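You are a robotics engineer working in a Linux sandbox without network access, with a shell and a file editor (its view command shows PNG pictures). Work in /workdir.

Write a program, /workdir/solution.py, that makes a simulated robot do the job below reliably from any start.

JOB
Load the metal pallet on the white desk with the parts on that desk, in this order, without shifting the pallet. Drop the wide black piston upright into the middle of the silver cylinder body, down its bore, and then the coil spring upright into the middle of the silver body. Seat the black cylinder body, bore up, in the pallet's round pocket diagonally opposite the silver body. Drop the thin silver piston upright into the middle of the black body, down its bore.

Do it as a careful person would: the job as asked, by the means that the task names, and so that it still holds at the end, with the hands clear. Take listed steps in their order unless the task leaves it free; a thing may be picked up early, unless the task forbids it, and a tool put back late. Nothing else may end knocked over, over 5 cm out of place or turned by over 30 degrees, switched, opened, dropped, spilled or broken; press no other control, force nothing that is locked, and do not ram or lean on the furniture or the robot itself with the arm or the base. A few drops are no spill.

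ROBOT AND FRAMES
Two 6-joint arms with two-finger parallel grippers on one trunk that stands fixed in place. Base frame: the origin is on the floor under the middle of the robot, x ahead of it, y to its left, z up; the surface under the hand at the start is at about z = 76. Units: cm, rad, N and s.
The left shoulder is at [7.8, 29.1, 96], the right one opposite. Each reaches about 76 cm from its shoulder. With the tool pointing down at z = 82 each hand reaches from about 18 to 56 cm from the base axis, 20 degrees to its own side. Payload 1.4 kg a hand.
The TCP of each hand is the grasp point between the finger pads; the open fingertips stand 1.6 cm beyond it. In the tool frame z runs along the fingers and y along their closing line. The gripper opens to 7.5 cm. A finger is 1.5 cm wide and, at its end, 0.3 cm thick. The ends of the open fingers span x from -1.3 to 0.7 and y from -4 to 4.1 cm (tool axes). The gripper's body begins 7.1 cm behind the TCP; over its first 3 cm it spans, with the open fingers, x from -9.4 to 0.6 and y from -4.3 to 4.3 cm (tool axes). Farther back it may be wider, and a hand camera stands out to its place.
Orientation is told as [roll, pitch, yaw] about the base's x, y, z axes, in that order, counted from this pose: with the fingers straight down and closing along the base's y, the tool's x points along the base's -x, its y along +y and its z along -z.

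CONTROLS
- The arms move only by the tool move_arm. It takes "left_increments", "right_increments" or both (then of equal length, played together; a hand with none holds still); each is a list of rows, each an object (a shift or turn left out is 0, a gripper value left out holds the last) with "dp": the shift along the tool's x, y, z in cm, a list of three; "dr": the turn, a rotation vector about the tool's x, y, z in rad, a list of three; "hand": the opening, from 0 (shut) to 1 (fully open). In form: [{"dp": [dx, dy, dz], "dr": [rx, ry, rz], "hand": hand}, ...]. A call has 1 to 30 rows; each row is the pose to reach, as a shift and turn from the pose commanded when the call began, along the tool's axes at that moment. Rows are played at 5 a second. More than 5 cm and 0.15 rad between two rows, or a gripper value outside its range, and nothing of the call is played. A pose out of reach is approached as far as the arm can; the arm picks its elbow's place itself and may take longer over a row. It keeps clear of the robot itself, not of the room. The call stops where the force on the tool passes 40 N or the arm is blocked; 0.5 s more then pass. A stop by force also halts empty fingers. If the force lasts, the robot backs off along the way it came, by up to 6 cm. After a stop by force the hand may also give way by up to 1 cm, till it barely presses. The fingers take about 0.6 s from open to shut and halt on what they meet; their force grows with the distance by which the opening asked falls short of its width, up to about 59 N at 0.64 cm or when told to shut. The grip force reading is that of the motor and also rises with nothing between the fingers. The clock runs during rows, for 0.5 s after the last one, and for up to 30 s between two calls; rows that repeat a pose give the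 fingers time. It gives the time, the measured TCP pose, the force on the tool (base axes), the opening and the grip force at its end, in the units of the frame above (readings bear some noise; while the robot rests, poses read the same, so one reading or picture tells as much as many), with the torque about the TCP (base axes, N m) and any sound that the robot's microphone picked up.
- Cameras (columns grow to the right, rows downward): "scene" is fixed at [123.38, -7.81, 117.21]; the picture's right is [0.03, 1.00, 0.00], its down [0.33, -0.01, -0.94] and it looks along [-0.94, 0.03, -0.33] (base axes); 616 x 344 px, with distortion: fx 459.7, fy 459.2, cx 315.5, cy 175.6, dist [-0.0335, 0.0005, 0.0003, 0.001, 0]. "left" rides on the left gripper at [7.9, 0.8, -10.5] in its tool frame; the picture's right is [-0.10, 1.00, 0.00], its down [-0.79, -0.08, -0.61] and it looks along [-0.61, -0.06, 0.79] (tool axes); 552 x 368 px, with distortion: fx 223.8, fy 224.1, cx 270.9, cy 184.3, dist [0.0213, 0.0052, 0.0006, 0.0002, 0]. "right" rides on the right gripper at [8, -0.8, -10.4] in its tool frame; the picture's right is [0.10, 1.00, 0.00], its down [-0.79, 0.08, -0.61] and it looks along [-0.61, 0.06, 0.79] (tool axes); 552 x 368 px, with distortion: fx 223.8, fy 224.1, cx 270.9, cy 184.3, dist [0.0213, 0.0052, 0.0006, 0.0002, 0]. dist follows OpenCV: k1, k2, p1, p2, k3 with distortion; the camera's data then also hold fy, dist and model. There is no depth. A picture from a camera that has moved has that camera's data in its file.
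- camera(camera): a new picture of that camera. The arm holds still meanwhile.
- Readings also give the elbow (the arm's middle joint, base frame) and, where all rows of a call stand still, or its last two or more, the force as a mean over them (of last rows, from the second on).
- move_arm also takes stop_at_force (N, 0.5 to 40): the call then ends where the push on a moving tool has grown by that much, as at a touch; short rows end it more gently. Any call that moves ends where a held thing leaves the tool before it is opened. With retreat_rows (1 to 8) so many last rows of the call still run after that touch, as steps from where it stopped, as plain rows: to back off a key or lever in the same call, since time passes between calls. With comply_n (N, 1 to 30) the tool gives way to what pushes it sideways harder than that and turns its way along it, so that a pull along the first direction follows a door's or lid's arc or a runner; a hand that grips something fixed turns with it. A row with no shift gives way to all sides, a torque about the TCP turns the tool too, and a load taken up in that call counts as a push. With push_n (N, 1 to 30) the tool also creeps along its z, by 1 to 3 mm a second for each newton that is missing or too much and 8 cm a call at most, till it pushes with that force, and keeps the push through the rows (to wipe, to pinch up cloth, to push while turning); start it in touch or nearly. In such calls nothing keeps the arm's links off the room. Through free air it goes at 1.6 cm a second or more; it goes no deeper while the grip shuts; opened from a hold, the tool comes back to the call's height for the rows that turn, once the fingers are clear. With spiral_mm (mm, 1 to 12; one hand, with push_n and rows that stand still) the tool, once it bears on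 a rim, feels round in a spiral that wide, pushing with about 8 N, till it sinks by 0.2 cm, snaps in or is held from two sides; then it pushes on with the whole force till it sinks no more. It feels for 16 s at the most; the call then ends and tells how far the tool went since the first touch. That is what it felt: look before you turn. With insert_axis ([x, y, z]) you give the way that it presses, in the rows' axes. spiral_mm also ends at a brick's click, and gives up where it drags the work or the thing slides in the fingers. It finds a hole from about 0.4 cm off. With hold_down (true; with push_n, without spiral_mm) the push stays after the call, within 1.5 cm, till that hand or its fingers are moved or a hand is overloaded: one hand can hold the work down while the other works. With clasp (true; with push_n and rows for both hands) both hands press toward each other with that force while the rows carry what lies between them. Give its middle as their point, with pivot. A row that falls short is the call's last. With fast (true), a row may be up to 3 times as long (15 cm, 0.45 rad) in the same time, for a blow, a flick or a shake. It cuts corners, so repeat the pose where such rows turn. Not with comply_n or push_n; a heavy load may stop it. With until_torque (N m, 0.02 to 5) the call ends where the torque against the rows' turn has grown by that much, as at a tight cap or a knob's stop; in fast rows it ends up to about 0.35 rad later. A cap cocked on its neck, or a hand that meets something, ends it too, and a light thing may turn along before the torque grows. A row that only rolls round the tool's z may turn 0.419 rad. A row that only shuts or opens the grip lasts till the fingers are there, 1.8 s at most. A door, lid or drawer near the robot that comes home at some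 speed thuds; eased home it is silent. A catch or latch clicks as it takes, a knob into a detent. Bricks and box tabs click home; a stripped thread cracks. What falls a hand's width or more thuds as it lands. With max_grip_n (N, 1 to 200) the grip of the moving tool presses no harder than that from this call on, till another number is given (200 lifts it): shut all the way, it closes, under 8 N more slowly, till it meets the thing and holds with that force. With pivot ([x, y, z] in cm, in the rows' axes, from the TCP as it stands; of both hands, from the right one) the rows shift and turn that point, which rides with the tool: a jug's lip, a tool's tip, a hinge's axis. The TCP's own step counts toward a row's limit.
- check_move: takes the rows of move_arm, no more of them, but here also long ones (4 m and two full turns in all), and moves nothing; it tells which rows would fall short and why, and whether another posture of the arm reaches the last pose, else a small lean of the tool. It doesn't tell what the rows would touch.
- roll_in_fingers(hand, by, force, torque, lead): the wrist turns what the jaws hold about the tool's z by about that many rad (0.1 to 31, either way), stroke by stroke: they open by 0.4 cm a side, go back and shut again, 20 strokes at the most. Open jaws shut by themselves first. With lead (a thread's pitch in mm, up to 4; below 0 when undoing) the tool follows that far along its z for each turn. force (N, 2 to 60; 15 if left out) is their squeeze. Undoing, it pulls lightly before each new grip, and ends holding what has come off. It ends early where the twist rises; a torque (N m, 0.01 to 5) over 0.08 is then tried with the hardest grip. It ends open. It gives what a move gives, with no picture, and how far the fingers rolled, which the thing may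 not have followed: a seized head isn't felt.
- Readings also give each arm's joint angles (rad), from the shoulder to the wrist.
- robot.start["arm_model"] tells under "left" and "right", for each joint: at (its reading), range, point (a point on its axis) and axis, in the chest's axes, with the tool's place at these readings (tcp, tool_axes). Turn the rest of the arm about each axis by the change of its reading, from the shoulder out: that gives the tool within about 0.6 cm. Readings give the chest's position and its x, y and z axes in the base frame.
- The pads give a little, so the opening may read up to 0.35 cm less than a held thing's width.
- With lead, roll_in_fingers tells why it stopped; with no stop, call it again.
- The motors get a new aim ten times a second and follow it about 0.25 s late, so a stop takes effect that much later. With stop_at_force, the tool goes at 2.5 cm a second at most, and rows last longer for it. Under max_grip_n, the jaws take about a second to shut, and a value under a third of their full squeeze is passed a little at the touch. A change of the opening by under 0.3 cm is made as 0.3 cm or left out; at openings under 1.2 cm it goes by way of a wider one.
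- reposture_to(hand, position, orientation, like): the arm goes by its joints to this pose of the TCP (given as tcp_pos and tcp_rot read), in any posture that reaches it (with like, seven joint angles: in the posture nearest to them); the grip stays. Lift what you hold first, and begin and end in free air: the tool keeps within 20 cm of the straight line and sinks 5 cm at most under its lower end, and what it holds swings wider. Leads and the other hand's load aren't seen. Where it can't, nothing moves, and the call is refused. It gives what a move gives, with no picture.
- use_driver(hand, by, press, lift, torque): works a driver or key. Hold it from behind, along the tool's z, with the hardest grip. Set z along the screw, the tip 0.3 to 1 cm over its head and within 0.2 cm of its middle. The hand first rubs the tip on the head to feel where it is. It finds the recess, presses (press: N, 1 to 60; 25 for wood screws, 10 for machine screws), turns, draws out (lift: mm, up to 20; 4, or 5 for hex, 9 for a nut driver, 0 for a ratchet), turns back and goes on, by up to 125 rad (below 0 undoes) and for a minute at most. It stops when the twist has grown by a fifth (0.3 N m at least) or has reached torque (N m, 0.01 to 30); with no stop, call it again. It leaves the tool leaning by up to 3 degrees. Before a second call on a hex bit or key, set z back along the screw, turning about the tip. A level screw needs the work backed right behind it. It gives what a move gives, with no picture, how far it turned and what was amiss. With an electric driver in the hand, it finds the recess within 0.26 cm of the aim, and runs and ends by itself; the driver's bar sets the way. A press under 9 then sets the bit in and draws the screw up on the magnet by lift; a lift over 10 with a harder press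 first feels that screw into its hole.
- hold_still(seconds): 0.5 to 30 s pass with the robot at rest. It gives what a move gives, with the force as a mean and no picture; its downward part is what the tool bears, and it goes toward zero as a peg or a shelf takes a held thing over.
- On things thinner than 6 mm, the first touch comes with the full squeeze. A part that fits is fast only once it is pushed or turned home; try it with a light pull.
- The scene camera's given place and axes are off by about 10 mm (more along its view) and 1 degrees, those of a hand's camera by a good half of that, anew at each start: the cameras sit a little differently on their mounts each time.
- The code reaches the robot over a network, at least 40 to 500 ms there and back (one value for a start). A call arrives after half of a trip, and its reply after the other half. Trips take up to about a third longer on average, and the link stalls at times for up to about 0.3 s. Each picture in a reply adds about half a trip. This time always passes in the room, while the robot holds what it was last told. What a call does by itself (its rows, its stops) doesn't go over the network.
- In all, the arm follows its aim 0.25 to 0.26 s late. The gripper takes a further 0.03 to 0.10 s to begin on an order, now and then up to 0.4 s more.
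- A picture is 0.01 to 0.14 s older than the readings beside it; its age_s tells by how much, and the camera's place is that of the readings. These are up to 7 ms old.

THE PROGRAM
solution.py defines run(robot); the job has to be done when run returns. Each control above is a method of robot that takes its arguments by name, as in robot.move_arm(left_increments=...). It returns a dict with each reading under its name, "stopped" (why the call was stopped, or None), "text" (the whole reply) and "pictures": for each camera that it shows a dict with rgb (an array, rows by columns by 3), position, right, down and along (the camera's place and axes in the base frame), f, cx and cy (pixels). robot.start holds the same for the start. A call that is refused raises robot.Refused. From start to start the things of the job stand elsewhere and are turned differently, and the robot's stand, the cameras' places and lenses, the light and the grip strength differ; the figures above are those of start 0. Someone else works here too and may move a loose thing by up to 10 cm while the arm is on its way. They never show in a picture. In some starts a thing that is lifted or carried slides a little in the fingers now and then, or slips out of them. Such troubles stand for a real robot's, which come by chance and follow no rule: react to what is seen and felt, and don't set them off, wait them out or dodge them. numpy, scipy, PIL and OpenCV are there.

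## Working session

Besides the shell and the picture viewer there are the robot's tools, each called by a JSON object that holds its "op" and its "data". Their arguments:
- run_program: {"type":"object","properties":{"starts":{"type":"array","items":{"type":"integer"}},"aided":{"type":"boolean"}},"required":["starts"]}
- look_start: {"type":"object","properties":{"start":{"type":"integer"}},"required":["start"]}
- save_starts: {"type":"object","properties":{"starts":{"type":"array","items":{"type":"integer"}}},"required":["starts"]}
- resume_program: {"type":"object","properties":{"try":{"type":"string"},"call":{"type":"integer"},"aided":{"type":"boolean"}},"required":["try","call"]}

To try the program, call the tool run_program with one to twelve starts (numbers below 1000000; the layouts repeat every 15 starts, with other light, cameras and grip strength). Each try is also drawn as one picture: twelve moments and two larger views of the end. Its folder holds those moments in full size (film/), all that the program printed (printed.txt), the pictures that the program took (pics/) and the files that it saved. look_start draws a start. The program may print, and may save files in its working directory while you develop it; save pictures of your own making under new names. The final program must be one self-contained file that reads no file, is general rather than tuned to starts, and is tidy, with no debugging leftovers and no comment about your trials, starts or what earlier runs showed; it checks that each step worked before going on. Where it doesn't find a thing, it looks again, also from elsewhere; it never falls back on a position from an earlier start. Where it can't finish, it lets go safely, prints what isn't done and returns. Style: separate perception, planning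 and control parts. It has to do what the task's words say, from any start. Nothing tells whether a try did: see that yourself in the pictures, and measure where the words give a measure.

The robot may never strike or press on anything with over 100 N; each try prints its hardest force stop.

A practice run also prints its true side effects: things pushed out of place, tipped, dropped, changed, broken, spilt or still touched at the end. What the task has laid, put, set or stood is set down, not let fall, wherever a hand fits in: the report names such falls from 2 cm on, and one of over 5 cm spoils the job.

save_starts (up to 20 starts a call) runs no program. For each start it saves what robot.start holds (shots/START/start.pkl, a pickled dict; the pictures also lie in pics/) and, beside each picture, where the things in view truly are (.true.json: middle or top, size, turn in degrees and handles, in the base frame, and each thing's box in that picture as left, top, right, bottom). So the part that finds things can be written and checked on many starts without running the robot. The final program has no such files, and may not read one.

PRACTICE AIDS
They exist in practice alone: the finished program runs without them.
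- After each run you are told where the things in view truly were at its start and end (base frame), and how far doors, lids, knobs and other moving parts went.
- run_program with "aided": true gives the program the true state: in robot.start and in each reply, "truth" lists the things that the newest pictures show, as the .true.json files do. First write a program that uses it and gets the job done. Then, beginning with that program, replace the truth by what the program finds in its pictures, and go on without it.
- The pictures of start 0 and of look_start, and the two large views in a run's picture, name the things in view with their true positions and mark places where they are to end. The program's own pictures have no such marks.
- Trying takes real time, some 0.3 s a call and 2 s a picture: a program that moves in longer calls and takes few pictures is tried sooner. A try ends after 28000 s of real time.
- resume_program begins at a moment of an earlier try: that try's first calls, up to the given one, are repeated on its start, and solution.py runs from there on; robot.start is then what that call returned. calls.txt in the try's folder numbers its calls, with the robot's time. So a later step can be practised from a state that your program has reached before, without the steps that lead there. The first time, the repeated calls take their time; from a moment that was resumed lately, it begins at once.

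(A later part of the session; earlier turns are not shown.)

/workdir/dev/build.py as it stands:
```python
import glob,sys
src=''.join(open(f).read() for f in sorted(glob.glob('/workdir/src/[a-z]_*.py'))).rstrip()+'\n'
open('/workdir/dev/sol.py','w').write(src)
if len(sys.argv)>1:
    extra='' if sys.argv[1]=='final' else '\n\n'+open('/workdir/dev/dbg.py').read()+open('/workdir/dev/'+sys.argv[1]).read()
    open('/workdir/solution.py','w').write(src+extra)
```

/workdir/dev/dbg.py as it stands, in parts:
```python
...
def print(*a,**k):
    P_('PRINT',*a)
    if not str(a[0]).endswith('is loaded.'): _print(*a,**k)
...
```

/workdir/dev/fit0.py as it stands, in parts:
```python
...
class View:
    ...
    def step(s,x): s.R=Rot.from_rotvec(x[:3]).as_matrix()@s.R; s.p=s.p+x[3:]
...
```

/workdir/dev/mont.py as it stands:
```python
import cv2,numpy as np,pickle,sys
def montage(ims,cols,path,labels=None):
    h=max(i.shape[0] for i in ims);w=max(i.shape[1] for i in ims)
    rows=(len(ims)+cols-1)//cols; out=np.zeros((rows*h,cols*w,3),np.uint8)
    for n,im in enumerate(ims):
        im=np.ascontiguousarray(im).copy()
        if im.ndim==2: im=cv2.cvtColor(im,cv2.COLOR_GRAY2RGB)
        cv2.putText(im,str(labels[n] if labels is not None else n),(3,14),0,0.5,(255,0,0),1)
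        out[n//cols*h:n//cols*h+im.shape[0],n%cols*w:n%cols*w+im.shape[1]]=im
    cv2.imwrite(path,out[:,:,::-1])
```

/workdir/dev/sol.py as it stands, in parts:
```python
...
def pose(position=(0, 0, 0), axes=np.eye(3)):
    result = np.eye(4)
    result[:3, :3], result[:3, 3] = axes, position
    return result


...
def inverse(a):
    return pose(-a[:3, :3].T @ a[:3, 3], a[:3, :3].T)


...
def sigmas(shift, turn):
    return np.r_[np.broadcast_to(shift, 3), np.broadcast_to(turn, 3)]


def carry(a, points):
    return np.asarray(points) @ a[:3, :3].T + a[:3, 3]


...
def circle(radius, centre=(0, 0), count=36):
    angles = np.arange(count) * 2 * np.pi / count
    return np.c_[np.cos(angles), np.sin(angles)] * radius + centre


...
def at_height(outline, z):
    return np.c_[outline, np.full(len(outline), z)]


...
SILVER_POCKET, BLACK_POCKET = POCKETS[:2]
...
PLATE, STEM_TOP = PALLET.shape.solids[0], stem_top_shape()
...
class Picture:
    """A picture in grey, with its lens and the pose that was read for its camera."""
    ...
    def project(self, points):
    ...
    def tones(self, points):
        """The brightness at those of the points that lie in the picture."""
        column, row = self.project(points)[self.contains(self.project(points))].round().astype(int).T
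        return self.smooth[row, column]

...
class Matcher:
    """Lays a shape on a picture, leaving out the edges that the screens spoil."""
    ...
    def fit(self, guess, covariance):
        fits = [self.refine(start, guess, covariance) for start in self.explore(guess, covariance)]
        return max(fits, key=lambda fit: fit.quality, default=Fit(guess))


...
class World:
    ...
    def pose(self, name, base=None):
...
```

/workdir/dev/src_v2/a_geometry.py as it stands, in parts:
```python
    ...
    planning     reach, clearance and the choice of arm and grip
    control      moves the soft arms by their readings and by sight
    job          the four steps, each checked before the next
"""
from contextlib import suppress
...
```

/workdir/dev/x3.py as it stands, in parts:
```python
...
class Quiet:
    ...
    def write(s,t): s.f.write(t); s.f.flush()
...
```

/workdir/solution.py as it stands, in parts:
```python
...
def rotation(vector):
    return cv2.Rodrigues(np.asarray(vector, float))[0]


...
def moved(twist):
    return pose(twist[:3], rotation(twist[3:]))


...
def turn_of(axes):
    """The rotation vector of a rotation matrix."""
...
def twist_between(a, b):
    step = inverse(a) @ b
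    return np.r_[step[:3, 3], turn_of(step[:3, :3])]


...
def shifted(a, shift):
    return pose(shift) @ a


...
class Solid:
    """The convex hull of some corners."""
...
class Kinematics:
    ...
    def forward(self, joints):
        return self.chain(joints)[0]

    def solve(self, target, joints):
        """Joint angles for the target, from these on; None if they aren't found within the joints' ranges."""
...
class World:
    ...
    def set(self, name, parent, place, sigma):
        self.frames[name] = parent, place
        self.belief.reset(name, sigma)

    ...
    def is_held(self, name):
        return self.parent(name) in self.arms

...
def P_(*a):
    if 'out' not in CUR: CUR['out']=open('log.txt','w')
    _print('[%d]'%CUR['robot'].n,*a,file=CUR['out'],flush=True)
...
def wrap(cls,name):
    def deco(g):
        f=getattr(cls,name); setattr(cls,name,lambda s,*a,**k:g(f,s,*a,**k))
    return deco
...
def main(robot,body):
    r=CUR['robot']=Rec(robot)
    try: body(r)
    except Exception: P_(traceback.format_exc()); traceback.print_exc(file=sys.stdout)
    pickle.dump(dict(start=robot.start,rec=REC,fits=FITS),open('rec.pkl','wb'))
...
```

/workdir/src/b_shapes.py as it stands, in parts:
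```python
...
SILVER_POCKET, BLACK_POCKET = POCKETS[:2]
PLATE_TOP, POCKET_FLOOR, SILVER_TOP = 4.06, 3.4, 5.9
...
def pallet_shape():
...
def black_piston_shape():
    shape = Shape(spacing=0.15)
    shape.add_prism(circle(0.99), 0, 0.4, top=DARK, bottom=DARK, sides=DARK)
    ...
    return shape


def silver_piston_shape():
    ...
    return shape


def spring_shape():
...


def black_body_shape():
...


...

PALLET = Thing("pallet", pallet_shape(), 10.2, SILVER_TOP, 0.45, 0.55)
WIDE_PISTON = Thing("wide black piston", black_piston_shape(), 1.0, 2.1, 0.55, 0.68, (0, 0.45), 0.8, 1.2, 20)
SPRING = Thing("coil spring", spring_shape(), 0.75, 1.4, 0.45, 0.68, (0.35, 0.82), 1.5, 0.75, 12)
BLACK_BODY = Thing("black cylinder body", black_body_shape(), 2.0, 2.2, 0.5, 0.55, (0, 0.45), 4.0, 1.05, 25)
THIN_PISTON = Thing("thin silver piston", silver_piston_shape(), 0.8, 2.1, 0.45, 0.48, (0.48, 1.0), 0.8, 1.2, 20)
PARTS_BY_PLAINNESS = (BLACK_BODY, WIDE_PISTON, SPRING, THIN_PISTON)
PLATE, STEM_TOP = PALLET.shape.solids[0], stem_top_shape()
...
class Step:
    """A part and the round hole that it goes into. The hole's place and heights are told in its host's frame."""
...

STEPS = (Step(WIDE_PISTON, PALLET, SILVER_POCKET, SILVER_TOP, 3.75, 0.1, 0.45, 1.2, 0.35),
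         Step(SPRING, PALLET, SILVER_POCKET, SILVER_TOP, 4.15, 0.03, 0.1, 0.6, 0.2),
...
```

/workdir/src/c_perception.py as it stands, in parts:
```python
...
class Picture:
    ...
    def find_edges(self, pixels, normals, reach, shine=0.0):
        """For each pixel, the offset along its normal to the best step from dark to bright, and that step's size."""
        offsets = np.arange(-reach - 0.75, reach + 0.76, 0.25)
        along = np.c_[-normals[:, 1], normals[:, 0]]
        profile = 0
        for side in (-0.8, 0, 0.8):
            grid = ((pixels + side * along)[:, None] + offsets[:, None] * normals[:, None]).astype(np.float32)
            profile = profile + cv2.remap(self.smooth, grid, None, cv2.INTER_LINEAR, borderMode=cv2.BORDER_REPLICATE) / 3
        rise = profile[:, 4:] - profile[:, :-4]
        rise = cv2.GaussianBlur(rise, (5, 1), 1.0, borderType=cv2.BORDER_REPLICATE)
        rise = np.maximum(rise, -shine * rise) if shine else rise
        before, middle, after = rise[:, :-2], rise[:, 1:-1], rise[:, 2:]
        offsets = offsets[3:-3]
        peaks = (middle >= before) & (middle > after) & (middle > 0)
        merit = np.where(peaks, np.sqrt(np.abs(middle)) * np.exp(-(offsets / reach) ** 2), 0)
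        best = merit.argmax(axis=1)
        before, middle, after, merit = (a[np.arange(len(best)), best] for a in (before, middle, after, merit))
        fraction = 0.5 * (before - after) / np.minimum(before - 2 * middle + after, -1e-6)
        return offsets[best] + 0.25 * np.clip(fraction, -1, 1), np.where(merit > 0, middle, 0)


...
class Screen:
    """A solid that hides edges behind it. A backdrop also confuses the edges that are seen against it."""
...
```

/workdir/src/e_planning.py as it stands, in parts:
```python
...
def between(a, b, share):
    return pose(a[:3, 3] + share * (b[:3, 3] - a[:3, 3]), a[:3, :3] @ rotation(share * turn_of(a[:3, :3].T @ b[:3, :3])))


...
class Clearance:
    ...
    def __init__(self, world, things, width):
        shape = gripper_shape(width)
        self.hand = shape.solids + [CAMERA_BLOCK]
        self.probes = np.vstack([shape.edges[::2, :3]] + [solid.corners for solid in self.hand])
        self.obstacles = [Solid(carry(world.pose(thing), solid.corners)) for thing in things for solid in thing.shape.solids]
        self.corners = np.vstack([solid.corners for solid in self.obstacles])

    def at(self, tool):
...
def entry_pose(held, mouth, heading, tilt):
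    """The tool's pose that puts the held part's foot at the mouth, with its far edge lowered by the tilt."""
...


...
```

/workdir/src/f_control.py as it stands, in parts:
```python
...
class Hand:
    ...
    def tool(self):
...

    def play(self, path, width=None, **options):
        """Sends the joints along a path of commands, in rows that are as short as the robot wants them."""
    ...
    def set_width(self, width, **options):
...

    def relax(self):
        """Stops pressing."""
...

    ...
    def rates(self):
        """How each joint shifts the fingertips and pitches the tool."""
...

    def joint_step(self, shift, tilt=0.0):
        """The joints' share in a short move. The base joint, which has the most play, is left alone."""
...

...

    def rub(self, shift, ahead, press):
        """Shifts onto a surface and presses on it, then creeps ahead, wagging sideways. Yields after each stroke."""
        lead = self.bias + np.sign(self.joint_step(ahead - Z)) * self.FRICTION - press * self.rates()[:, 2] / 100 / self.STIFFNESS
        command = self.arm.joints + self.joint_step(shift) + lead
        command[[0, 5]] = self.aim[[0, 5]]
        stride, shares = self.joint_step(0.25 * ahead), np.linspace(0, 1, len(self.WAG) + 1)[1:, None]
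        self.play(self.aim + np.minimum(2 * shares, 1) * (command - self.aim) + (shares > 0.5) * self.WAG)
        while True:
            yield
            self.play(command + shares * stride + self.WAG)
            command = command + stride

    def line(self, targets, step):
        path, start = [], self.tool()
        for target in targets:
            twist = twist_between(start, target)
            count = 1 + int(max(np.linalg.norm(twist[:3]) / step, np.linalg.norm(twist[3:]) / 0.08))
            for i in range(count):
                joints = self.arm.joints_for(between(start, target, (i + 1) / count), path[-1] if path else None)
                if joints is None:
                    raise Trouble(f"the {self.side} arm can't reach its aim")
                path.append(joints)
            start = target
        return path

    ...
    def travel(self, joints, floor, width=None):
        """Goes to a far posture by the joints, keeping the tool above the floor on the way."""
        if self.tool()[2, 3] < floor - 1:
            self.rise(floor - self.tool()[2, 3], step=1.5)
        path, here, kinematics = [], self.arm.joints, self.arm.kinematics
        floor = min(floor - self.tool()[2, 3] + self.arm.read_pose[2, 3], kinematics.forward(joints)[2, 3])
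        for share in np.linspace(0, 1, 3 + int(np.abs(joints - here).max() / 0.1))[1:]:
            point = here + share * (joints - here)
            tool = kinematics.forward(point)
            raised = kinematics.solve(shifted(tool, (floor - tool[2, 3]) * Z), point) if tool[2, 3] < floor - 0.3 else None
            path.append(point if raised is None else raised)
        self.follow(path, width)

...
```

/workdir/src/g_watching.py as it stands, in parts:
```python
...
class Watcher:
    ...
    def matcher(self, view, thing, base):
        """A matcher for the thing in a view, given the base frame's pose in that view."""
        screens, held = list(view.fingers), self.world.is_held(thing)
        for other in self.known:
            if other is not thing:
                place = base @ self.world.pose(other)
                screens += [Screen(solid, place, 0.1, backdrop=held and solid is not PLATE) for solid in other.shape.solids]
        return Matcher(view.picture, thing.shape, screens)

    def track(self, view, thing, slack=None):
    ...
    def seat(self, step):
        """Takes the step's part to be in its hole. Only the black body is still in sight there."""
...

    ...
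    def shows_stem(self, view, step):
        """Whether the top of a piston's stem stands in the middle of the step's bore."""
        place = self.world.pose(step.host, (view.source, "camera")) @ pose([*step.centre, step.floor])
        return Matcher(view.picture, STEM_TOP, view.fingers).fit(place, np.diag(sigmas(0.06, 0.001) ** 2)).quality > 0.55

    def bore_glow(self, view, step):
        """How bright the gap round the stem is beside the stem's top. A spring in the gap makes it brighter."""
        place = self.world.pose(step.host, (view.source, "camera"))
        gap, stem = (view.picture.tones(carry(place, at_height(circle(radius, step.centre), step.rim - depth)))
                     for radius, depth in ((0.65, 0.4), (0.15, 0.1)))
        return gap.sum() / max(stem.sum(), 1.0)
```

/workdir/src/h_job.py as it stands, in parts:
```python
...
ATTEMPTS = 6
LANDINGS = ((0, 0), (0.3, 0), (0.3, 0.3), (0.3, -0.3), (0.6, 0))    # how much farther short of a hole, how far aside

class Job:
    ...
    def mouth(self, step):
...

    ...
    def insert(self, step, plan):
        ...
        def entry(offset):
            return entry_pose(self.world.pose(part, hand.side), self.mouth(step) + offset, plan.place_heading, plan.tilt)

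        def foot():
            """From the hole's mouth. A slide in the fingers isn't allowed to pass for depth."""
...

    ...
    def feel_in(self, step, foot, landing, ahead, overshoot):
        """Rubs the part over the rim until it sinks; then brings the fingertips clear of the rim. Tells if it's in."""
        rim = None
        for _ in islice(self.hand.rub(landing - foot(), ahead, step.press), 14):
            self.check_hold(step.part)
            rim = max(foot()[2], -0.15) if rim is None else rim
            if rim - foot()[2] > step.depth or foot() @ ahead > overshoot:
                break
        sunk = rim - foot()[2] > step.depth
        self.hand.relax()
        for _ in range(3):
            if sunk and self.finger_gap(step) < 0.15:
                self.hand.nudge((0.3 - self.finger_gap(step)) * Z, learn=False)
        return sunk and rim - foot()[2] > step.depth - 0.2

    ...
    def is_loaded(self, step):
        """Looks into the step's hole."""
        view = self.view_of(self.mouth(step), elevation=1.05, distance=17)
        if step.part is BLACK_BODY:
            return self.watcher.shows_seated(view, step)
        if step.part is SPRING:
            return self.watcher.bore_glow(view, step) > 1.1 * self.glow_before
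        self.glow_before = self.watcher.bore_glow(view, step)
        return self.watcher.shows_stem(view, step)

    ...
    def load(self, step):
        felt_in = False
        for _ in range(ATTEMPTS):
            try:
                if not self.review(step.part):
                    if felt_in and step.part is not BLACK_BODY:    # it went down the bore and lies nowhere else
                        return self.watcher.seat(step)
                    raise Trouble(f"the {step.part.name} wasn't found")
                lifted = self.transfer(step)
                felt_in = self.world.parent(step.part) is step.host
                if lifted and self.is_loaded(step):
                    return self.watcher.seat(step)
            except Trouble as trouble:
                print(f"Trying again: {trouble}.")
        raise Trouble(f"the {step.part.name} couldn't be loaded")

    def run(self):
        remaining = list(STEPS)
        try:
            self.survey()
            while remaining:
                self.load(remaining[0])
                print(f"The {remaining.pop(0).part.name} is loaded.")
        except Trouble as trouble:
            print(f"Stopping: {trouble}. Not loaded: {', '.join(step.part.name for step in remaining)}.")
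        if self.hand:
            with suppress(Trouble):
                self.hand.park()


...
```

```bash
cd /workdir/dev; awk '/===== thin/{p=1} p' ../runs/017_start21/log.txt | cut -c1-150 | sed -n 4,36p; grep -h "^\[[0-9]*\] width 0 " ../runs/018*/log.txt | awk '$5>0.3{print $5,$6}' | sort -n | awk '{printf "%s/%s ",$1,$2}'
```

```text
[109] s thin silver q 0.81 sup 65 inn [ 0.   0.   0.   0.5 -0.1] err [0.7 0.6 0.2] tilt 0/0
[109] PLAN {'cost': 1.45, 'side': 'right', 'pitch': 0.94, 'pick_heading': 0.58, 'place_heading': 0.3, 'tilt': 0.0} 8.8s
[110]    go n 12 z 84.66
[111] r thin silver q 0.75 sup 65 inn [ 0.2 -0.   0.1  1.4 -0.5] err [0.7 0.6 0.2] tilt 0/0
[112]    go n 4 z 81.11
[113] r pallet q 0.46 sup 16 inn [ 0.2 -0.1 -0.3 -0.7 -0.3]
[113] r thin silver q 0.72 sup 63 inn [-0.2  0.1  0.2  1.8 -1.3] err [0.7 0.6 0.2] tilt 0/0
[114]    go n 6 z 78.86 pad [ 1.5  0.  23.1]
[115] r thin silver q 0.67 sup 58 inn [ 0.2 -0.   0.4  1.5  0.2] err [0.7 0.6 0.3] tilt 0/0
[116]    go n 3 z 78.55 pad [ 0.1 -0.3 19.9]
[116] width 0 -> 0.63 54.2
[117] r thin silver q 0.68 sup 42 inn [  0.   -0.3   0.3  21.1 -21. ] held [1.57 0.03 2.16] ax [-0.79 -0.02 -0.61] err [-0.5  1.1 -0.5] tilt 0/1
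[118]    go n 4 z 79.61 foot [-28.3 186.9 -45.2] w 0.63 err [0.1 1.2 0.9] tilt 1/1
[119] r pallet q 0.47 sup 17 inn [ 0.1 -0.4 -0.1  0.3 -1. ]
[119] r thin silver q 0.72 sup 42 inn [ -0.   -0.    0.2  -2.5 -14.6] held [1.57 0.03 2.15] ax [-0.79 -0.01 -0.61] err [-0.1  0.9  0.9] tilt 1/1
[120]    go n 19 z 86.28 foot [-4.2  1.3 21.4] w 0.67 err [ 1.8  1.  -0.1] tilt 2/0
[121] r thin silver q 0.50 sup 41 inn [ -0.   -0.1   0.1   3.3 -16.1] held [1.57 0.02 2.13] ax [-0.78 -0.   -0.62] err [ 1.7  1.1 -0.1] tilt 2/1
[122]    go n 4 z 85.05 foot [-2.8  0.9  9.1] w 0.67 err [ 1.3  1.  -0.4] tilt 2/0
[123] r thin silver q 0.46 sup 41 inn [ 0.1  0.1 -0.1 -1.3 -4.1] held [1.56 0.02 2.14] ax [-0.78 -0.   -0.62] err [ 1.4  1.  -0.6] tilt 2/0
[124]    go n 8 z 84.09 foot [-4.4  0.3 -0.6] w 0.67 err [ 1.1  0.9 -1.1] tilt 2/1
[125]    go n 8 z 84.11 foot [-3.1 -0.6 -0.4] w 0.67 err [ 0.6  3.4 -0.9] tilt 3/1
[126]    go n 8 z 84.13 foot [-0.9 -0.8 -0.2] w 0.67 err [ 0.7  2.9 -0.7] tilt 2/0
[127]    go n 8 z 83.60 foot [-0.9 -0.8 -5.6] w 0.67 err [ 1.8  1.9 -0.1] tilt 3/1
[128]    go n 2 z 84.04 foot [ 0.1 -0.6 -1.2] w 0.67 err [1.7 1.3 0.3] tilt 3/1
[128] FEEL False
[129]    go n 3 z 84.87 foot [-0.6 -0.8  7.1] w 0.67 err [1.1 2.  0.6] tilt 3/1
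[130]    go n 3 z 84.71 foot [-8.9 -1.8  5.6] w 0.67 err [1.4 0.7 1.1] tilt 3/0
[131] r thin silver q 0.54 sup 26 inn [ 0.1  0.1 -0.1 -3.4  4.9] held [1.56 0.03 2.15] ax [-0.79 -0.   -0.62] err [1.5 0.4 0.2] tilt 3/1
[132]    go n 2 z 84.76 foot [-8.   0.3  6.1] w 0.67 err [ 1.6  0.9 -0.4] tilt 2/1
[133]    go n 8 z 84.11 foot [-9.3  4.  -0.5] w 0.67 err [ 1.4 -0.1 -1. ] tilt 3/1
[134]    go n 8 z 84.11 foot [-7.2  3.8 -0.5] w 0.67 err [ 1.5 -0.7 -1. ] tilt 3/1
[135]    go n 8 z 84.06 foot [-4.9  3.9 -0.9] w 0.67 err [ 1.6  0.1 -1.4] tilt 3/1
[136]    go n 8 z 84.13 foot [-2.6  4.7 -0.3] w 0.67 err [ 1.6 -0.5 -0.8] tilt 3/1
0.59/52.7 0.6/44.5 0.61/51.9 0.61/52.6 0.62/43.9 0.62/46.9 0.62/49.3 0.62/50.2 0.63/36.7 0.63/40.7 0.63/49.0 0.63/49.5 0.63/49.7 0.63/49.9 0.63/49.9 0.63/53.4 0.65/16.5 0.65/29.0 0.65/34.5 0.65/50.0 0.66/19.5 0.66/39.2 0.67/16.6 0.67/19.2 1.4/13.4 1.4/13.6 1.4/13.7 1.4/14.4 1.41/11.5 1.41/14.3 1.41/14.6 1.41/14.6 1.42/12.0 1.42/13.0 1.43/13.5 1.43/13.5 3.88/21.1 3.91/21.6 3.91/22.4 3.91/24.1 3.92/21.3 3.92/23.0 3.92/23.7 3.92/25.7 3.93/21.7 3.93/22.7 3.93/23.0 3.94/21.3 
```

```bash
cd /workdir; cp -r src dev/src_v3; python - <<'E'
import re
def sub(f,a,b):
    s=open(f).read(); assert s.count(a)==1,(f,a,s.count(a)); open(f,'w').write(s.replace(a,b))
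sub('src/a_geometry.py','''    control      moves the soft arms by their readings and by sight
''','''    control      moves the soft arms by their readings and by sight
    watching     takes pictures, searches them and keeps the estimate up to date
''')
s=open('src/f_control.py').read()
a=s.index('    def rub('); b=s.index('    def line(')
s=s[:a]+'''    def rub(self, miss, ahead, press):
        """Shifts by the miss onto a surface and presses on it, then creeps ahead, wagging sideways.

        Yields after each stroke. The miss is asked for again and again, to steer out its sideways part.
        """
        load = press * self.rates()[:, 2] / 100 / self.STIFFNESS
        lead = self.bias + np.sign(self.joint_step(ahead - Z)) * self.FRICTION - load
        command = self.arm.joints + self.joint_step(miss()) + lead
        command[[0, 5]] = self.aim[[0, 5]]
        left, shares = np.cross(Z, ahead), np.linspace(0, 1, len(self.WAG) + 1)[1:, None]
        self.play(self.aim + np.minimum(2 * shares, 1) * (command - self.aim) + (shares > 0.5) * self.WAG)
        while True:
            yield
            drift = miss() @ left
            stride = self.joint_step(0.5 * drift * left + (0.25 if abs(drift) < 0.3 else 0.1) * ahead)
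            self.play(command + shares * stride + self.WAG)
            command = command + stride

'''+s[b:]
open('src/f_control.py','w').write(s)
sub('src/h_job.py','islice(self.hand.rub(landing - foot(), ahead, step.press), 14)','islice(self.hand.rub(lambda: landing - foot(), ahead, step.press), 14)')
sub('src/h_job.py','LANDINGS = ((0, 0), (0.3, 0), (0.3, 0.3), (0.3, -0.3), (0.6, 0))','LANDINGS = ((0, 0), (0.3, 0), (0.3, 0.2), (0.3, -0.2), (0.6, 0))')
E
awk 'length>120{print FILENAME": "FNR": "length}' src/*.py; grep -n "radius" src/*.py | grep -v "circle\|for radius" ; cd dev; sed -n 40,75p ../runs/017_start12/log.txt | cut -c1-140 | grep -n "stem\|glow\|FEEL"; cat rp.py | head -40; ls
```

```text
src/c_perception.py: 56: 121
src/e_planning.py: 46: 121
src/e_planning.py: 66: 125
src/f_control.py: 152: 123
src/g_watching.py: 65: 124
src/g_watching.py: 169: 121
src/h_job.py: 139: 121
src/a_geometry.py:84:    return np.c_[np.cos(angles), np.sin(angles)] * radius + centre
src/b_shapes.py:84:    radius: float
src/c_perception.py:111:        radius = max(np.linalg.norm(solid.corners[:, :2], axis=1).max() for solid in self.shape.solids)
from dv import *
import sol
class Stop(BaseException): pass
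class Replay:
    class Refused(Exception): pass
    def __init__(s,run,until):
        s.D=pickle.load(open(f'/workdir/runs/{run}/rec.pkl','rb')); s.start=s.D['start']; s.n=0; s.until=until
    def __getattr__(s,name):
        def f(**kw):
            if s.n>=s.until: raise Stop()
            n,k,r=s.D['rec'][s.n]; s.n+=1
            assert n==name,(s.n,n,name)
            return r
        return f
def replay(run,until):
    r=Replay(run,until); job=Job(r)
    try: job.run()
    except Stop: pass
    return r,job
__pycache__
an1.py
an2.py
an3.py
an4.py
an5.py
an6.py
an7.py
an8.py
base0.py
build.py
dbg.py
dims.pkl
dims2.pkl
dv.py
f1.py
f2.py
f3.py
fit0.py
kin0.py
mont.py
pal_006_start13.pkl
pal_006_start5.pkl
poses.pkl
q1.py
q2.py
q3.py
q4.py
q5.py
q6.py
q7.py
q8.py
q9.py
rp.py
sight0.pkl
sight1.pkl
sm.py
sol.py
src_v1
src_v2
src_v3
t1.py
t2.py
t3.py
t4.py
t5.py
t6.py
t7.py
v1.py
v2.py
v3.py
v4.py
vis0.py
x1.py
x2.py
x3.py
z1.py
```

```bash
cd /workdir/dev; cat dv.py | head -30; grep -n "stem\|glow" ../runs/017_start12/log.txt; cat > v5.py <<'E'
import sys,re,pickle,glob,cv2,numpy as np
# crops of the bore at each stem / glow check
tiles=[]
for d in sys.argv[1:]:
  for d in sorted(glob.glob('../runs/'+d)):
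    D=pickle.load(open(d+'/rec.pkl','rb')); L=open(d+'/log.txt').read()
    from sol import *
    row=[]
    for n,g in re.findall(r'\[(\d+)\] glow ([\d.]+)',L)[:2]:
        f=[f for f in D['fits'] if f['n']==int(n) and f['name']=='pallet'][-1]
        P=Picture(f['data']); c=P.project(carry(f['post'],[*SILVER_POCKET,5.9])).astype(int)
        im=f['data']['rgb'][c[1]-32:c[1]+32,c[0]-32:c[0]+32]
        im=cv2.resize(np.ascontiguousarray(im),None,fx=3,fy=3,interpolation=cv2.INTER_CUBIC)
        cv2.putText(im,d[12:]+' '+g,(2,12),0,0.45,(255,255,0),1); row.append(im)
    tiles.append(np.vstack(row))
while len(tiles)%6: tiles.append(tiles[0]*0)
im=np.vstack([np.hstack(tiles[i:i+6]) for i in range(0,len(tiles),6)])
cv2.imwrite('../view/bores.png',im[...,::-1])
E
python build.py; python v5.py '017_start12' '018_start33' '018_start34' '018_start26' '018_start28' '018_start15'
```

```text
from sol import *
import pickle,time,sys
from mont import montage
np.set_printoptions(linewidth=200,suppress=True,precision=3)
def overlay(rgb,m,place,f=3,pad=8,size=None,flip=True):
    P,uv,n,w=m.edges(place)
    if len(uv)==0: return np.zeros((50,50,3),'u1')
    x0,y0=np.maximum(uv.min(0)-pad,0).astype(int); x1,y1=(uv.max(0)+pad).astype(int)
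    if size: f=min(size[0]/(x1-x0),size[1]/(y1-y0))
    im=cv2.resize(rgb[y0:y1,x0:x1],None,fx=f,fy=f,interpolation=cv2.INTER_CUBIC)
    off,st=m.picture.find_edges(uv,n,1.5,m.shape.shine)
    for a,o,s in zip(uv,off,st):
        col=(0,255,0) if (abs(o)<0.6 and s>4) else (255,0,0)
        cv2.circle(im,tuple(int(round(16*((k-o_+.5)*f-.5))) for k,o_ in zip(a,(x0,y0))),18,col,-1,cv2.LINE_AA,4)
    return im[::-1,::-1] if flip else im
def load(run):
    D=pickle.load(open(f'/workdir/runs/{run}/log.pkl','rb')); return D
def truth_pallet(tr):
    T={t['name']:t for t in tr}
    c=np.array(T['workpiece pallet']['centre'],float)
    if 'wide-bore cylinder body' in T and 'pallet 04 front right pocket' in T: c=(c+(np.array(T['wide-bore cylinder body']['centre'])+T['pallet 04 front right pocket']['top'])/2)/2
    c[2]=76
    return pose(c,rotation(Z*np.radians(T['workpiece pallet']['yaw'])))
100:[51] glow 1.03 0.00
101:[51] stem False
175:[106] glow 1.32 1.27
258:[165] glow 0.51 0.49
259:[165] stem True
```

View /workdir/view/bores.png

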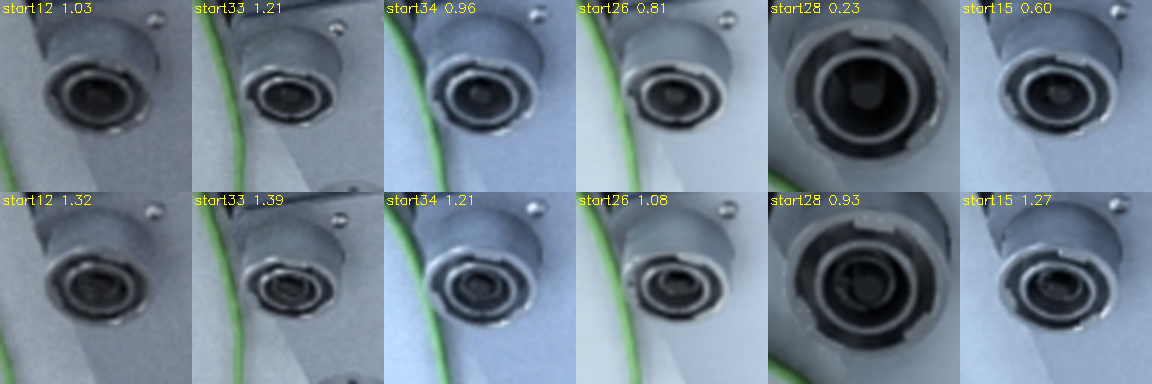

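```bash
cd /workdir/dev; cat > v6.py <<'E'
import sys,re,pickle,glob,cv2,numpy as np
from sol import *
np.set_printoptions(precision=2,suppress=True,linewidth=200)
out=[]
for d in sorted(glob.glob('../runs/01[78]*')):
    D=pickle.load(open(d+'/rec.pkl','rb')); L=open(d+'/log.txt').read(); row=[]
    for n,g in re.findall(r'\[(\d+)\] glow ([\d.]+)',L)[:2]:
        f=[f for f in D['fits'] if f['n']==int(n) and f['name']=='pallet'][-1]
        P=Picture(f['data']); T=lambda r,z:P.tones(carry(f['post'],at_height(circle(r,SILVER_POCKET),5.9-z)))
        st=Matcher(P,STEM_TOP).fit(f['post']@pose([*SILVER_POCKET,3.75]),np.diag(sigmas(0.06,0.001)**2)).quality
        row.append([T(.65,.4).mean()/T(.15,.1).mean(),T(.65,.4).mean()/T(1.15,0).mean(),T(.6,.3).mean()/T(1.15,0).mean(),T(.55,.2).mean()/T(1.15,0).mean(),T(.65,.2).mean()/T(1.15,0).mean(),st,np.linalg.norm(carry(f['post'],[*SILVER_POCKET,5.9]))])
    r=np.array(row); print(d[8:],r[1,:5]/r[0,:5],r[:,5],r[:,6])
E
python v6.py
```

```text
017_start12 [1.27 1.37 1.62 1.67 1.75] [0.48 0.22] [25.22 25.39]
017_start16 [1.33 1.32 1.4  1.52 1.71] [0.96 0.66] [25.26 25.41]
017_start17 [1.6  1.52 1.6  1.34 1.54] [0.82 0.5 ] [24.95 24.62]
017_start19 [1.27 1.43 1.67 1.58 1.61] [0.78 0.52] [25.6  25.54]
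017_start20 [4.35 4.28 2.97 2.69 2.42] [0.72 0.49] [17.65 17.68]
017_start21 [1.17 1.17 1.31 1.38 1.3 ] [0.97 0.81] [26.88 26.7 ]
017_start22 [2.64 2.56 2.6  2.45 2.73] [0.86 0.61] [21.3  21.19]
017_start23 [4.62 4.57 2.82 2.12 2.8 ] [0.72 0.5 ] [17.09 16.99]
017_start24 [1.62 1.79 2.11 2.07 1.88] [0.89 0.61] [24.65 24.75]
017_start3 [1.18 1.22 1.4  1.33 1.46] [0.84 0.67] [28.18 28.24]
018_start15 [2.1  1.83 2.14 1.75 2.04] [0.84 0.71] [22.96 22.86]
018_start25 [1.79 1.19 1.69 1.66 2.32] [0.94 0.71] [26.07 23.18]
018_start26 [1.33 1.38 1.57 1.5  1.38] [0.91 0.71] [26.14 26.16]
018_start27 [1.39 1.39 1.5  1.48 1.58] [0.89 0.6 ] [25.46 25.57]
018_start28 [4.07 4.06 3.95 2.81 3.33] [0.73 0.71] [17.   16.97]
018_start29 [1.68 1.8  2.21 1.9  2.31] [0.87 0.63] [26.09 25.99]
018_start30 [1.7  1.79 1.92 1.82 1.66] [0.9  0.64] [24.45 24.09]
018_start31 [1.76 1.75 1.94 1.68 1.99] [0.8  0.57] [25.2  25.57]
018_start32 [1.42 1.47 1.54 1.35 1.42] [0.77 0.52] [24.75 24.87]
018_start33 [1.15 1.28 1.44 1.55 1.7 ] [0.71 0.33] [28.25 28.24]
018_start34 [1.26 1.41 1.81 1.7  1.74] [0.83 0.54] [24.57 24.76]
018_start35 [3.74 3.55 2.95 2.44 2.54] [0.71 0.57] [17.76 17.76]
```

```bash
cd /workdir/dev; cat > v7.py <<'E'
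import sys,re,pickle,glob,cv2,numpy as np
from sol import *
np.set_printoptions(precision=2,suppress=True,linewidth=200)
out=[]
for d in sorted(glob.glob('../runs/01[78]*')):
    D=pickle.load(open(d+'/rec.pkl','rb')); L=open(d+'/log.txt').read(); row=[]
    for f in D['fits']:
        if f['n']<19 and f['name']=='pallet' and f['source']!='scene' and f['q']>.6:
            P=Picture(f['data']); eye=inverse(f['post'])[:3,3]-[*SILVER_POCKET,5.9]
            st=Matcher(P,STEM_TOP).fit(f['post']@pose([*SILVER_POCKET,3.75]),np.diag(sigmas(0.06,0.001)**2)).quality
            out.append([st,np.linalg.norm(eye),np.degrees(np.arcsin(eye[2]/np.linalg.norm(eye)))])
out=np.array(out); print(len(out)); print(out[np.argsort(-out[:,0])[:12]]); print(np.percentile(out[:,0],[50,75,90]))
E
python v7.py
```

```text
154
[[ 0.72 37.34 24.25]
 [ 0.67 36.37 27.97]
 [ 0.62 29.24 18.73]
 [ 0.56 36.26 41.66]
 [ 0.56 24.54 48.82]
 [ 0.55 29.2  18.63]
 [ 0.54 30.88 16.07]
 [ 0.51 24.6  48.72]
 [ 0.51 35.94 28.36]
 [ 0.51 41.96 21.68]
 [ 0.48 34.27 46.35]
 [ 0.47 32.36 50.04]]
[0.2  0.32 0.45]
```

```bash
cd /workdir; python - <<'E'
def sub(f,a,b):
    f='src/'+f; s=open(f).read(); assert s.count(a)==1,(f,a,s.count(a)); open(f,'w').write(s.replace(a,b))
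sub('b_shapes.py','    radius: float\n','')
sub('b_shapes.py','pallet_shape(), 10.2, ','pallet_shape(), ')
sub('b_shapes.py','black_piston_shape(), 1.0, ','black_piston_shape(), ')
sub('b_shapes.py','spring_shape(), 0.75, ','spring_shape(), ')
sub('b_shapes.py','black_body_shape(), 2.0, ','black_body_shape(), ')
sub('b_shapes.py','silver_piston_shape(), 0.8, ','silver_piston_shape(), ')
s=open('src/b_shapes.py').read(); a=s.index('STEPS = (')
s=s[:a]+'''DROP_WIDE_PISTON = Step(WIDE_PISTON, PALLET, SILVER_POCKET, SILVER_TOP, 3.75, 0.1, 0.45, 1.2, 0.35)
DROP_SPRING = Step(SPRING, PALLET, SILVER_POCKET, SILVER_TOP, 4.15, 0.03, 0.1, 0.6, 0.2)
SEAT_BLACK_BODY = Step(BLACK_BODY, PALLET, BLACK_POCKET, PLATE_TOP, POCKET_FLOOR, 0.05, 0.45, 1.2, 0.35)
DROP_THIN_PISTON = Step(THIN_PISTON, BLACK_BODY, np.zeros(2), 2.2, 0.3, 0.1, 0.45, 1.2, 0.35)
STEPS = (DROP_WIDE_PISTON, DROP_SPRING, SEAT_BLACK_BODY, DROP_THIN_PISTON)


'''
open('src/b_shapes.py','w').write(s)
sub('c_perception.py','profile = profile + cv2.remap(self.smooth, grid, None, cv2.INTER_LINEAR, borderMode=cv2.BORDER_REPLICATE) / 3','profile += cv2.remap(self.smooth, grid, None, cv2.INTER_LINEAR, borderMode=cv2.BORDER_REPLICATE) / 3')
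sub('e_planning.py','''    return pose(a[:3, 3] + share * (b[:3, 3] - a[:3, 3]), a[:3, :3] @ rotation(share * turn_of(a[:3, :3].T @ b[:3, :3])))
''','''    return a @ moved(share * twist_between(a, b))
''')
sub('e_planning.py','''        self.obstacles = [Solid(carry(world.pose(thing), solid.corners)) for thing in things for solid in thing.shape.solids]
''','''        self.obstacles = [Solid(carry(world.pose(thing), solid.corners))
                          for thing in things for solid in thing.shape.solids]
''')
sub('f_control.py','''            tool = kinematics.forward(point)
            raised = kinematics.solve(shifted(tool, (floor - tool[2, 3]) * Z), point) if tool[2, 3] < floor - 0.3 else None
''','''            tool = kinematics.forward(point)
            lack = floor - tool[2, 3]
            raised = kinematics.solve(shifted(tool, lack * Z), point) if lack > 0.3 else None
''')
sub('g_watching.py','''                screens += [Screen(solid, place, 0.1, backdrop=held and solid is not PLATE) for solid in other.shape.solids]
''','''                screens += [Screen(solid, place, 0.1, backdrop=held and solid is not PLATE)
                            for solid in other.shape.solids]
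''')
sub('g_watching.py','''        return Matcher(view.picture, STEM_TOP, view.fingers).fit(place, np.diag(sigmas(0.06, 0.001) ** 2)).quality > 0.55
''','''        fit = Matcher(view.picture, STEM_TOP, view.fingers).fit(place, np.diag(sigmas(0.06, 0.001) ** 2))
        return fit.quality > 0.55
''')
sub('g_watching.py','''        """How bright the gap round the stem is beside the stem's top. A spring in the gap makes it brighter."""
        place = self.world.pose(step.host, (view.source, "camera"))
        gap, stem = (view.picture.tones(carry(place, at_height(circle(radius, step.centre), step.rim - depth)))
                     for radius, depth in ((0.65, 0.4), (0.15, 0.1)))
        return gap.sum() / max(stem.sum(), 1.0)
''','''        """How bright the gap round the stem is beside the bore's rim. A spring in the gap makes it brighter."""
        place = self.world.pose(step.host, (view.source, "camera"))
        gap, rim = (view.picture.tones(carry(place, at_height(circle(radius, step.centre), step.rim - depth)))
                    for radius, depth in ((0.65, 0.2), (1.15, 0)))
        return gap.sum() / max(rim.sum(), 1.0)
''')
sub('h_job.py','''            return entry_pose(self.world.pose(part, hand.side), self.mouth(step) + offset, plan.place_heading, plan.tilt)
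''','''            held = self.world.pose(part, hand.side)
            return entry_pose(held, self.mouth(step) + offset, plan.place_heading, plan.tilt)
''')
sub('h_job.py','> 1.1 * self.glow_before','> 1.15 * self.glow_before')
sub('h_job.py','''                    if felt_in and step.part is not BLACK_BODY:    # it went down the bore and lies nowhere else
                        return self.watcher.seat(step)
''','''                    if felt_in and step.part is not BLACK_BODY:
                        print(f"The {step.part.name} isn't seen in its bore, but was felt in and lies nowhere else.")
                        return self.watcher.seat(step)
''')
sub('h_job.py','''                print(f"The {remaining.pop(0).part.name} is loaded.")
''','''                print(f"The {remaining.pop(0).part.name} is loaded.")
            if not self.is_loaded(SEAT_BLACK_BODY):    # feeling the thin piston in can cock it
                remaining.append(SEAT_BLACK_BODY)
                self.load(SEAT_BLACK_BODY)
''')
E
awk 'length>120{print FILENAME": "FNR": "length}' src/*.py
cd dev; cat > x4.py <<'E'
# test of the recovery paths: a low drop at each first pick, and a release on the rim at each first insertion
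DONE=set()
@wrap(Hand,'rise')
def _(f,s,h,*a,**k):
    f(s,h,*a,**k); st=CUR.get('step')
    if st and h==1.5 and s.world.is_held(st.part) and ('drop',st.part) not in DONE:
        DONE.add(('drop',st.part)); P_('HACK drop'); s.set_width(s.arm.width+1.0); s.set_width(0)
@wrap(Job,'feel_in')
def _(f,s,step,foot,landing,ahead,over):
    if ('rim',step.part) in DONE: return f(s,step,foot,landing,ahead,over)
    DONE.add(('rim',step.part)); P_('HACK rim')
    if step.part is SPRING: landing=landing-0.5*ahead
    next(s.hand.rub(lambda:landing-foot(),ahead,step.press)); s.hand.relax(); return True
def run(robot): main(robot,lambda r:Job(r).run())
E
python build.py x4.py; python -c "import ast;ast.parse(open('../solution.py').read())"
```

```text
(no output)
```

{"op": "run_program", "data": {"starts": [0,5,13,26], "aided": true}}

```text
start 0: the program ran to its end; ended at 374 s after 203 calls; force stops 0; side effects: none; picture: runs/019_start0/film.png
truly, at the start (base frame, cm): wide piston middle [41.9, -1.3, 77.0], turned -115.0 degrees; wide-bore cylinder body middle [56.0, -4.8, 80.7], turned 135.0 degrees; coil spring middle [47.4, 8.3, 76.7], turned 86.0 degrees; narrow-bore cylinder body middle [64.3, 21.2, 77.1], turned 5.0 degrees; pallet 04 front right pocket top [59.5, 8.0, 79.4], turned 135.0 degrees; thin piston middle [60.9, 15.6, 77.0], turned -168.0 degrees; enter key middle [40.6, -46.3, 78.5], slid to -0.0 (shut 0.0, open 0.2); laptop middle [44.7, -38.7, 77.2], turned -139.0 degrees; laptop lid middle [56.5, -52.3, 91.0], turned to 112.0 degrees (shut 0.0, open 130.0); workpiece pallet middle [57.8, 1.6, 78.0], turned 135.0 degrees; network plug middle [58.6, -23.8, 77.4], turned -139.0 degrees
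truly, at the end (base frame, cm): wide piston middle [56.0, -4.8, 80.8], turned -103.0 degrees; wide-bore cylinder body middle [56.0, -4.8, 80.7], turned 135.0 degrees; coil spring middle [56.0, -4.8, 80.9], turned 71.0 degrees; narrow-bore cylinder body middle [59.5, 8.0, 80.6], turned -9.0 degrees; pallet 04 front right pocket top [59.5, 8.0, 79.4], turned 135.0 degrees; thin piston middle [59.5, 8.0, 80.8], turned 154.0 degrees; laptop middle [44.7, -38.7, 77.2], turned -139.0 degrees; enter key middle [40.6, -46.3, 78.5], slid to -0.0 (shut 0.0, open 0.2); network plug middle [58.6, -23.8, 77.4], turned -139.0 degrees; laptop lid middle [56.5, -52.3, 91.0], turned to 112.0 degrees (shut 0.0, open 130.0); workpiece pallet middle [57.8, 1.6, 78.0], turned 135.0 degrees
truly, parts that move: enter key slides from 0 (shut) to 2 (open) mm: -0 at the start, -0 to -0 on the way, -0 at the end; laptop lid turns from 0 (shut) to 130 (open) degrees: 112 at the start, 112 to 112 on the way, 112 at the end
Trying again: the wide black piston isn't between the fingers.
Trying again: the coil spring isn't between the fingers.
Trying again: the thin silver piston isn't between the fingers.

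start 5: the program ran to its end; ended at 404 s after 258 calls; force stops 0; side effects: none; picture: runs/019_start5/film.png
truly, at the start (base frame, cm): wide piston middle [48.9, 3.4, 77.0], turned -74.0 degrees; wide-bore cylinder body middle [52.3, -15.3, 80.7], turned 135.0 degrees; coil spring middle [36.9, -6.2, 76.7], turned -111.0 degrees; narrow-bore cylinder body middle [56.1, 12.5, 77.1], turned 17.0 degrees; pallet 04 front right pocket top [55.8, -2.5, 79.4], turned 135.0 degrees; thin piston middle [61.0, 4.0, 77.0], turned -153.0 degrees; workpiece pallet middle [54.0, -8.9, 78.0], turned 135.0 degrees; network plug middle [55.0, -27.3, 77.4], turned -139.0 degrees; laptop middle [41.2, -42.3, 77.2], turned -139.0 degrees; enter key middle [37.1, -49.8, 78.5], slid to -0.0 (shut 0.0, open 0.2)
truly, at the end (base frame, cm): wide piston middle [52.2, -15.3, 80.8], turned -94.0 degrees; wide-bore cylinder body middle [52.2, -15.3, 80.7], turned 137.0 degrees; coil spring middle [36.8, -6.4, 76.7], turned -111.0 degrees; narrow-bore cylinder body middle [55.7, -2.5, 80.6], turned 8.0 degrees; pallet 04 front right pocket top [55.7, -2.5, 79.4], turned 135.0 degrees; thin piston middle [55.7, -2.5, 80.8], turned -168.0 degrees; laptop middle [41.2, -42.3, 77.2], turned -139.0 degrees; network plug middle [55.0, -27.3, 77.4], turned -139.0 degrees; enter key middle [37.1, -49.8, 78.5], slid to -0.0 (shut 0.0, open 0.2); workpiece pallet middle [54.0, -8.9, 78.0], turned 135.0 degrees; laptop lid middle [52.9, -55.8, 91.0], turned to 112.0 degrees (shut 0.0, open 130.0)
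truly, parts that move: enter key slides from 0 (shut) to 2 (open) mm: -0 at the start, -0 to -0 on the way, -0 at the end; laptop lid turns from 0 (shut) to 130 (open) degrees: 112 at the start, 112 to 112 on the way, 112 at the end
Trying again: the wide black piston isn't between the fingers.
Trying again: the coil spring isn't between the fingers.
Trying again: the black cylinder body isn't between the fingers.
Trying again: the black cylinder body isn't between the fingers.
Trying again: the thin silver piston isn't between the fingers.

start 13: the program ran to its end; ended at 427 s after 264 calls; force stops 0; side effects: none; picture: runs/019_start13/film.png
truly, at the start (base frame, cm): wide piston middle [39.3, -6.5, 77.0], turned -22.0 degrees; wide-bore cylinder body middle [51.4, -16.2, 80.7], turned 135.0 degrees; coil spring middle [44.3, -6.9, 76.7], turned 144.0 degrees; narrow-bore cylinder body middle [58.2, 9.7, 77.1], turned -69.0 degrees; pallet 04 front right pocket top [54.9, -3.4, 79.4], turned 135.0 degrees; thin piston middle [45.9, 2.3, 77.0], turned 158.0 degrees; workpiece pallet middle [53.2, -9.8, 78.0], turned 135.0 degrees; laptop middle [41.2, -42.3, 77.2], turned -139.0 degrees; network plug middle [55.0, -27.3, 77.4], turned -139.0 degrees; enter key middle [37.1, -49.8, 78.5], slid to -0.0 (shut 0.0, open 0.2)
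truly, at the end (base frame, cm): wide piston middle [51.3, -16.1, 80.8], turned -31.0 degrees; wide-bore cylinder body middle [51.4, -16.1, 80.7], turned 131.0 degrees; narrow-bore cylinder body middle [54.8, -3.4, 80.6], turned -99.0 degrees; pallet 04 front right pocket top [54.9, -3.4, 79.4], turned 135.0 degrees; thin piston middle [54.8, -3.4, 80.8], turned 139.0 degrees; laptop middle [41.2, -42.3, 77.2], turned -139.0 degrees; network plug middle [55.0, -27.3, 77.4], turned -139.0 degrees; enter key middle [37.1, -49.8, 78.5], slid to -0.0 (shut 0.0, open 0.2); workpiece pallet middle [53.2, -9.8, 78.0], turned 135.0 degrees; laptop lid middle [52.9, -55.8, 91.0], turned to 112.0 degrees (shut 0.0, open 130.0)
truly, parts that move: enter key slides from 0 (shut) to 2 (open) mm: -0 at the start, -0 to -0 on the way, -0 at the end; laptop lid turns from 0 (shut) to 130 (open) degrees: 112 at the start, 112 to 112 on the way, 112 at the end
Trying again: the wide black piston isn't where it was.
Trying again: the wide black piston isn't between the fingers.
Trying again: the coil spring isn't between the fingers.
Trying again: the black cylinder body isn't between the fingers.
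Trying again: the thin silver piston isn't between the fingers.

start 26: the program ran to its end; ended at 561 s after 284 calls; force stops 0; side effects: none; picture: runs/019_start26/film.png
truly, at the start (base frame, cm): wide piston middle [44.8, -1.3, 77.0], turned 113.0 degrees; wide-bore cylinder body middle [63.0, -4.6, 80.7], turned 135.0 degrees; coil spring middle [51.0, -8.7, 76.7], turned 156.0 degrees; narrow-bore cylinder body middle [51.7, 12.7, 77.1], turned 43.0 degrees; pallet 04 front right pocket top [66.5, 8.2, 79.4], turned 135.0 degrees; thin piston middle [48.5, 6.6, 77.0], turned -47.0 degrees; laptop middle [44.7, -38.7, 77.2], turned -139.0 degrees; network plug middle [58.6, -23.8, 77.4], turned -139.0 degrees; enter key middle [40.6, -46.3, 78.5], slid to -0.0 (shut 0.0, open 0.2); workpiece pallet middle [64.8, 1.8, 78.0], turned 135.0 degrees
truly, at the end (base frame, cm): wide piston middle [63.1, -4.5, 80.8], turned 99.0 degrees; wide-bore cylinder body middle [63.0, -4.6, 80.7], turned 131.0 degrees; coil spring middle [63.2, -4.4, 80.9], turned 161.0 degrees; narrow-bore cylinder body middle [66.5, 8.2, 80.6], turned 49.0 degrees; pallet 04 front right pocket top [66.5, 8.2, 79.4], turned 135.0 degrees; thin piston middle [66.4, 8.1, 80.8], turned -19.0 degrees; laptop middle [44.7, -38.7, 77.2], turned -139.0 degrees; enter key middle [40.6, -46.3, 78.5], slid to -0.0 (shut 0.0, open 0.2); network plug middle [58.6, -23.8, 77.4], turned -139.0 degrees; laptop lid middle [56.5, -52.3, 91.0], turned to 112.0 degrees (shut 0.0, open 130.0)
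truly, parts that move: enter key slides from 0 (shut) to 2 (open) mm: -0 at the start, -0 to -0 on the way, -0 at the end; laptop lid turns from 0 (shut) to 130 (open) degrees: 112 at the start, 112 to 112 on the way, 112 at the end
Trying again: the wide black piston isn't between the fingers.
Trying again: the coil spring isn't between the fingers.
Trying again: the black cylinder body isn't between the fingers.
Trying again: the thin silver piston isn't where it was.
Trying again: the thin silver piston isn't between the fingers.
```

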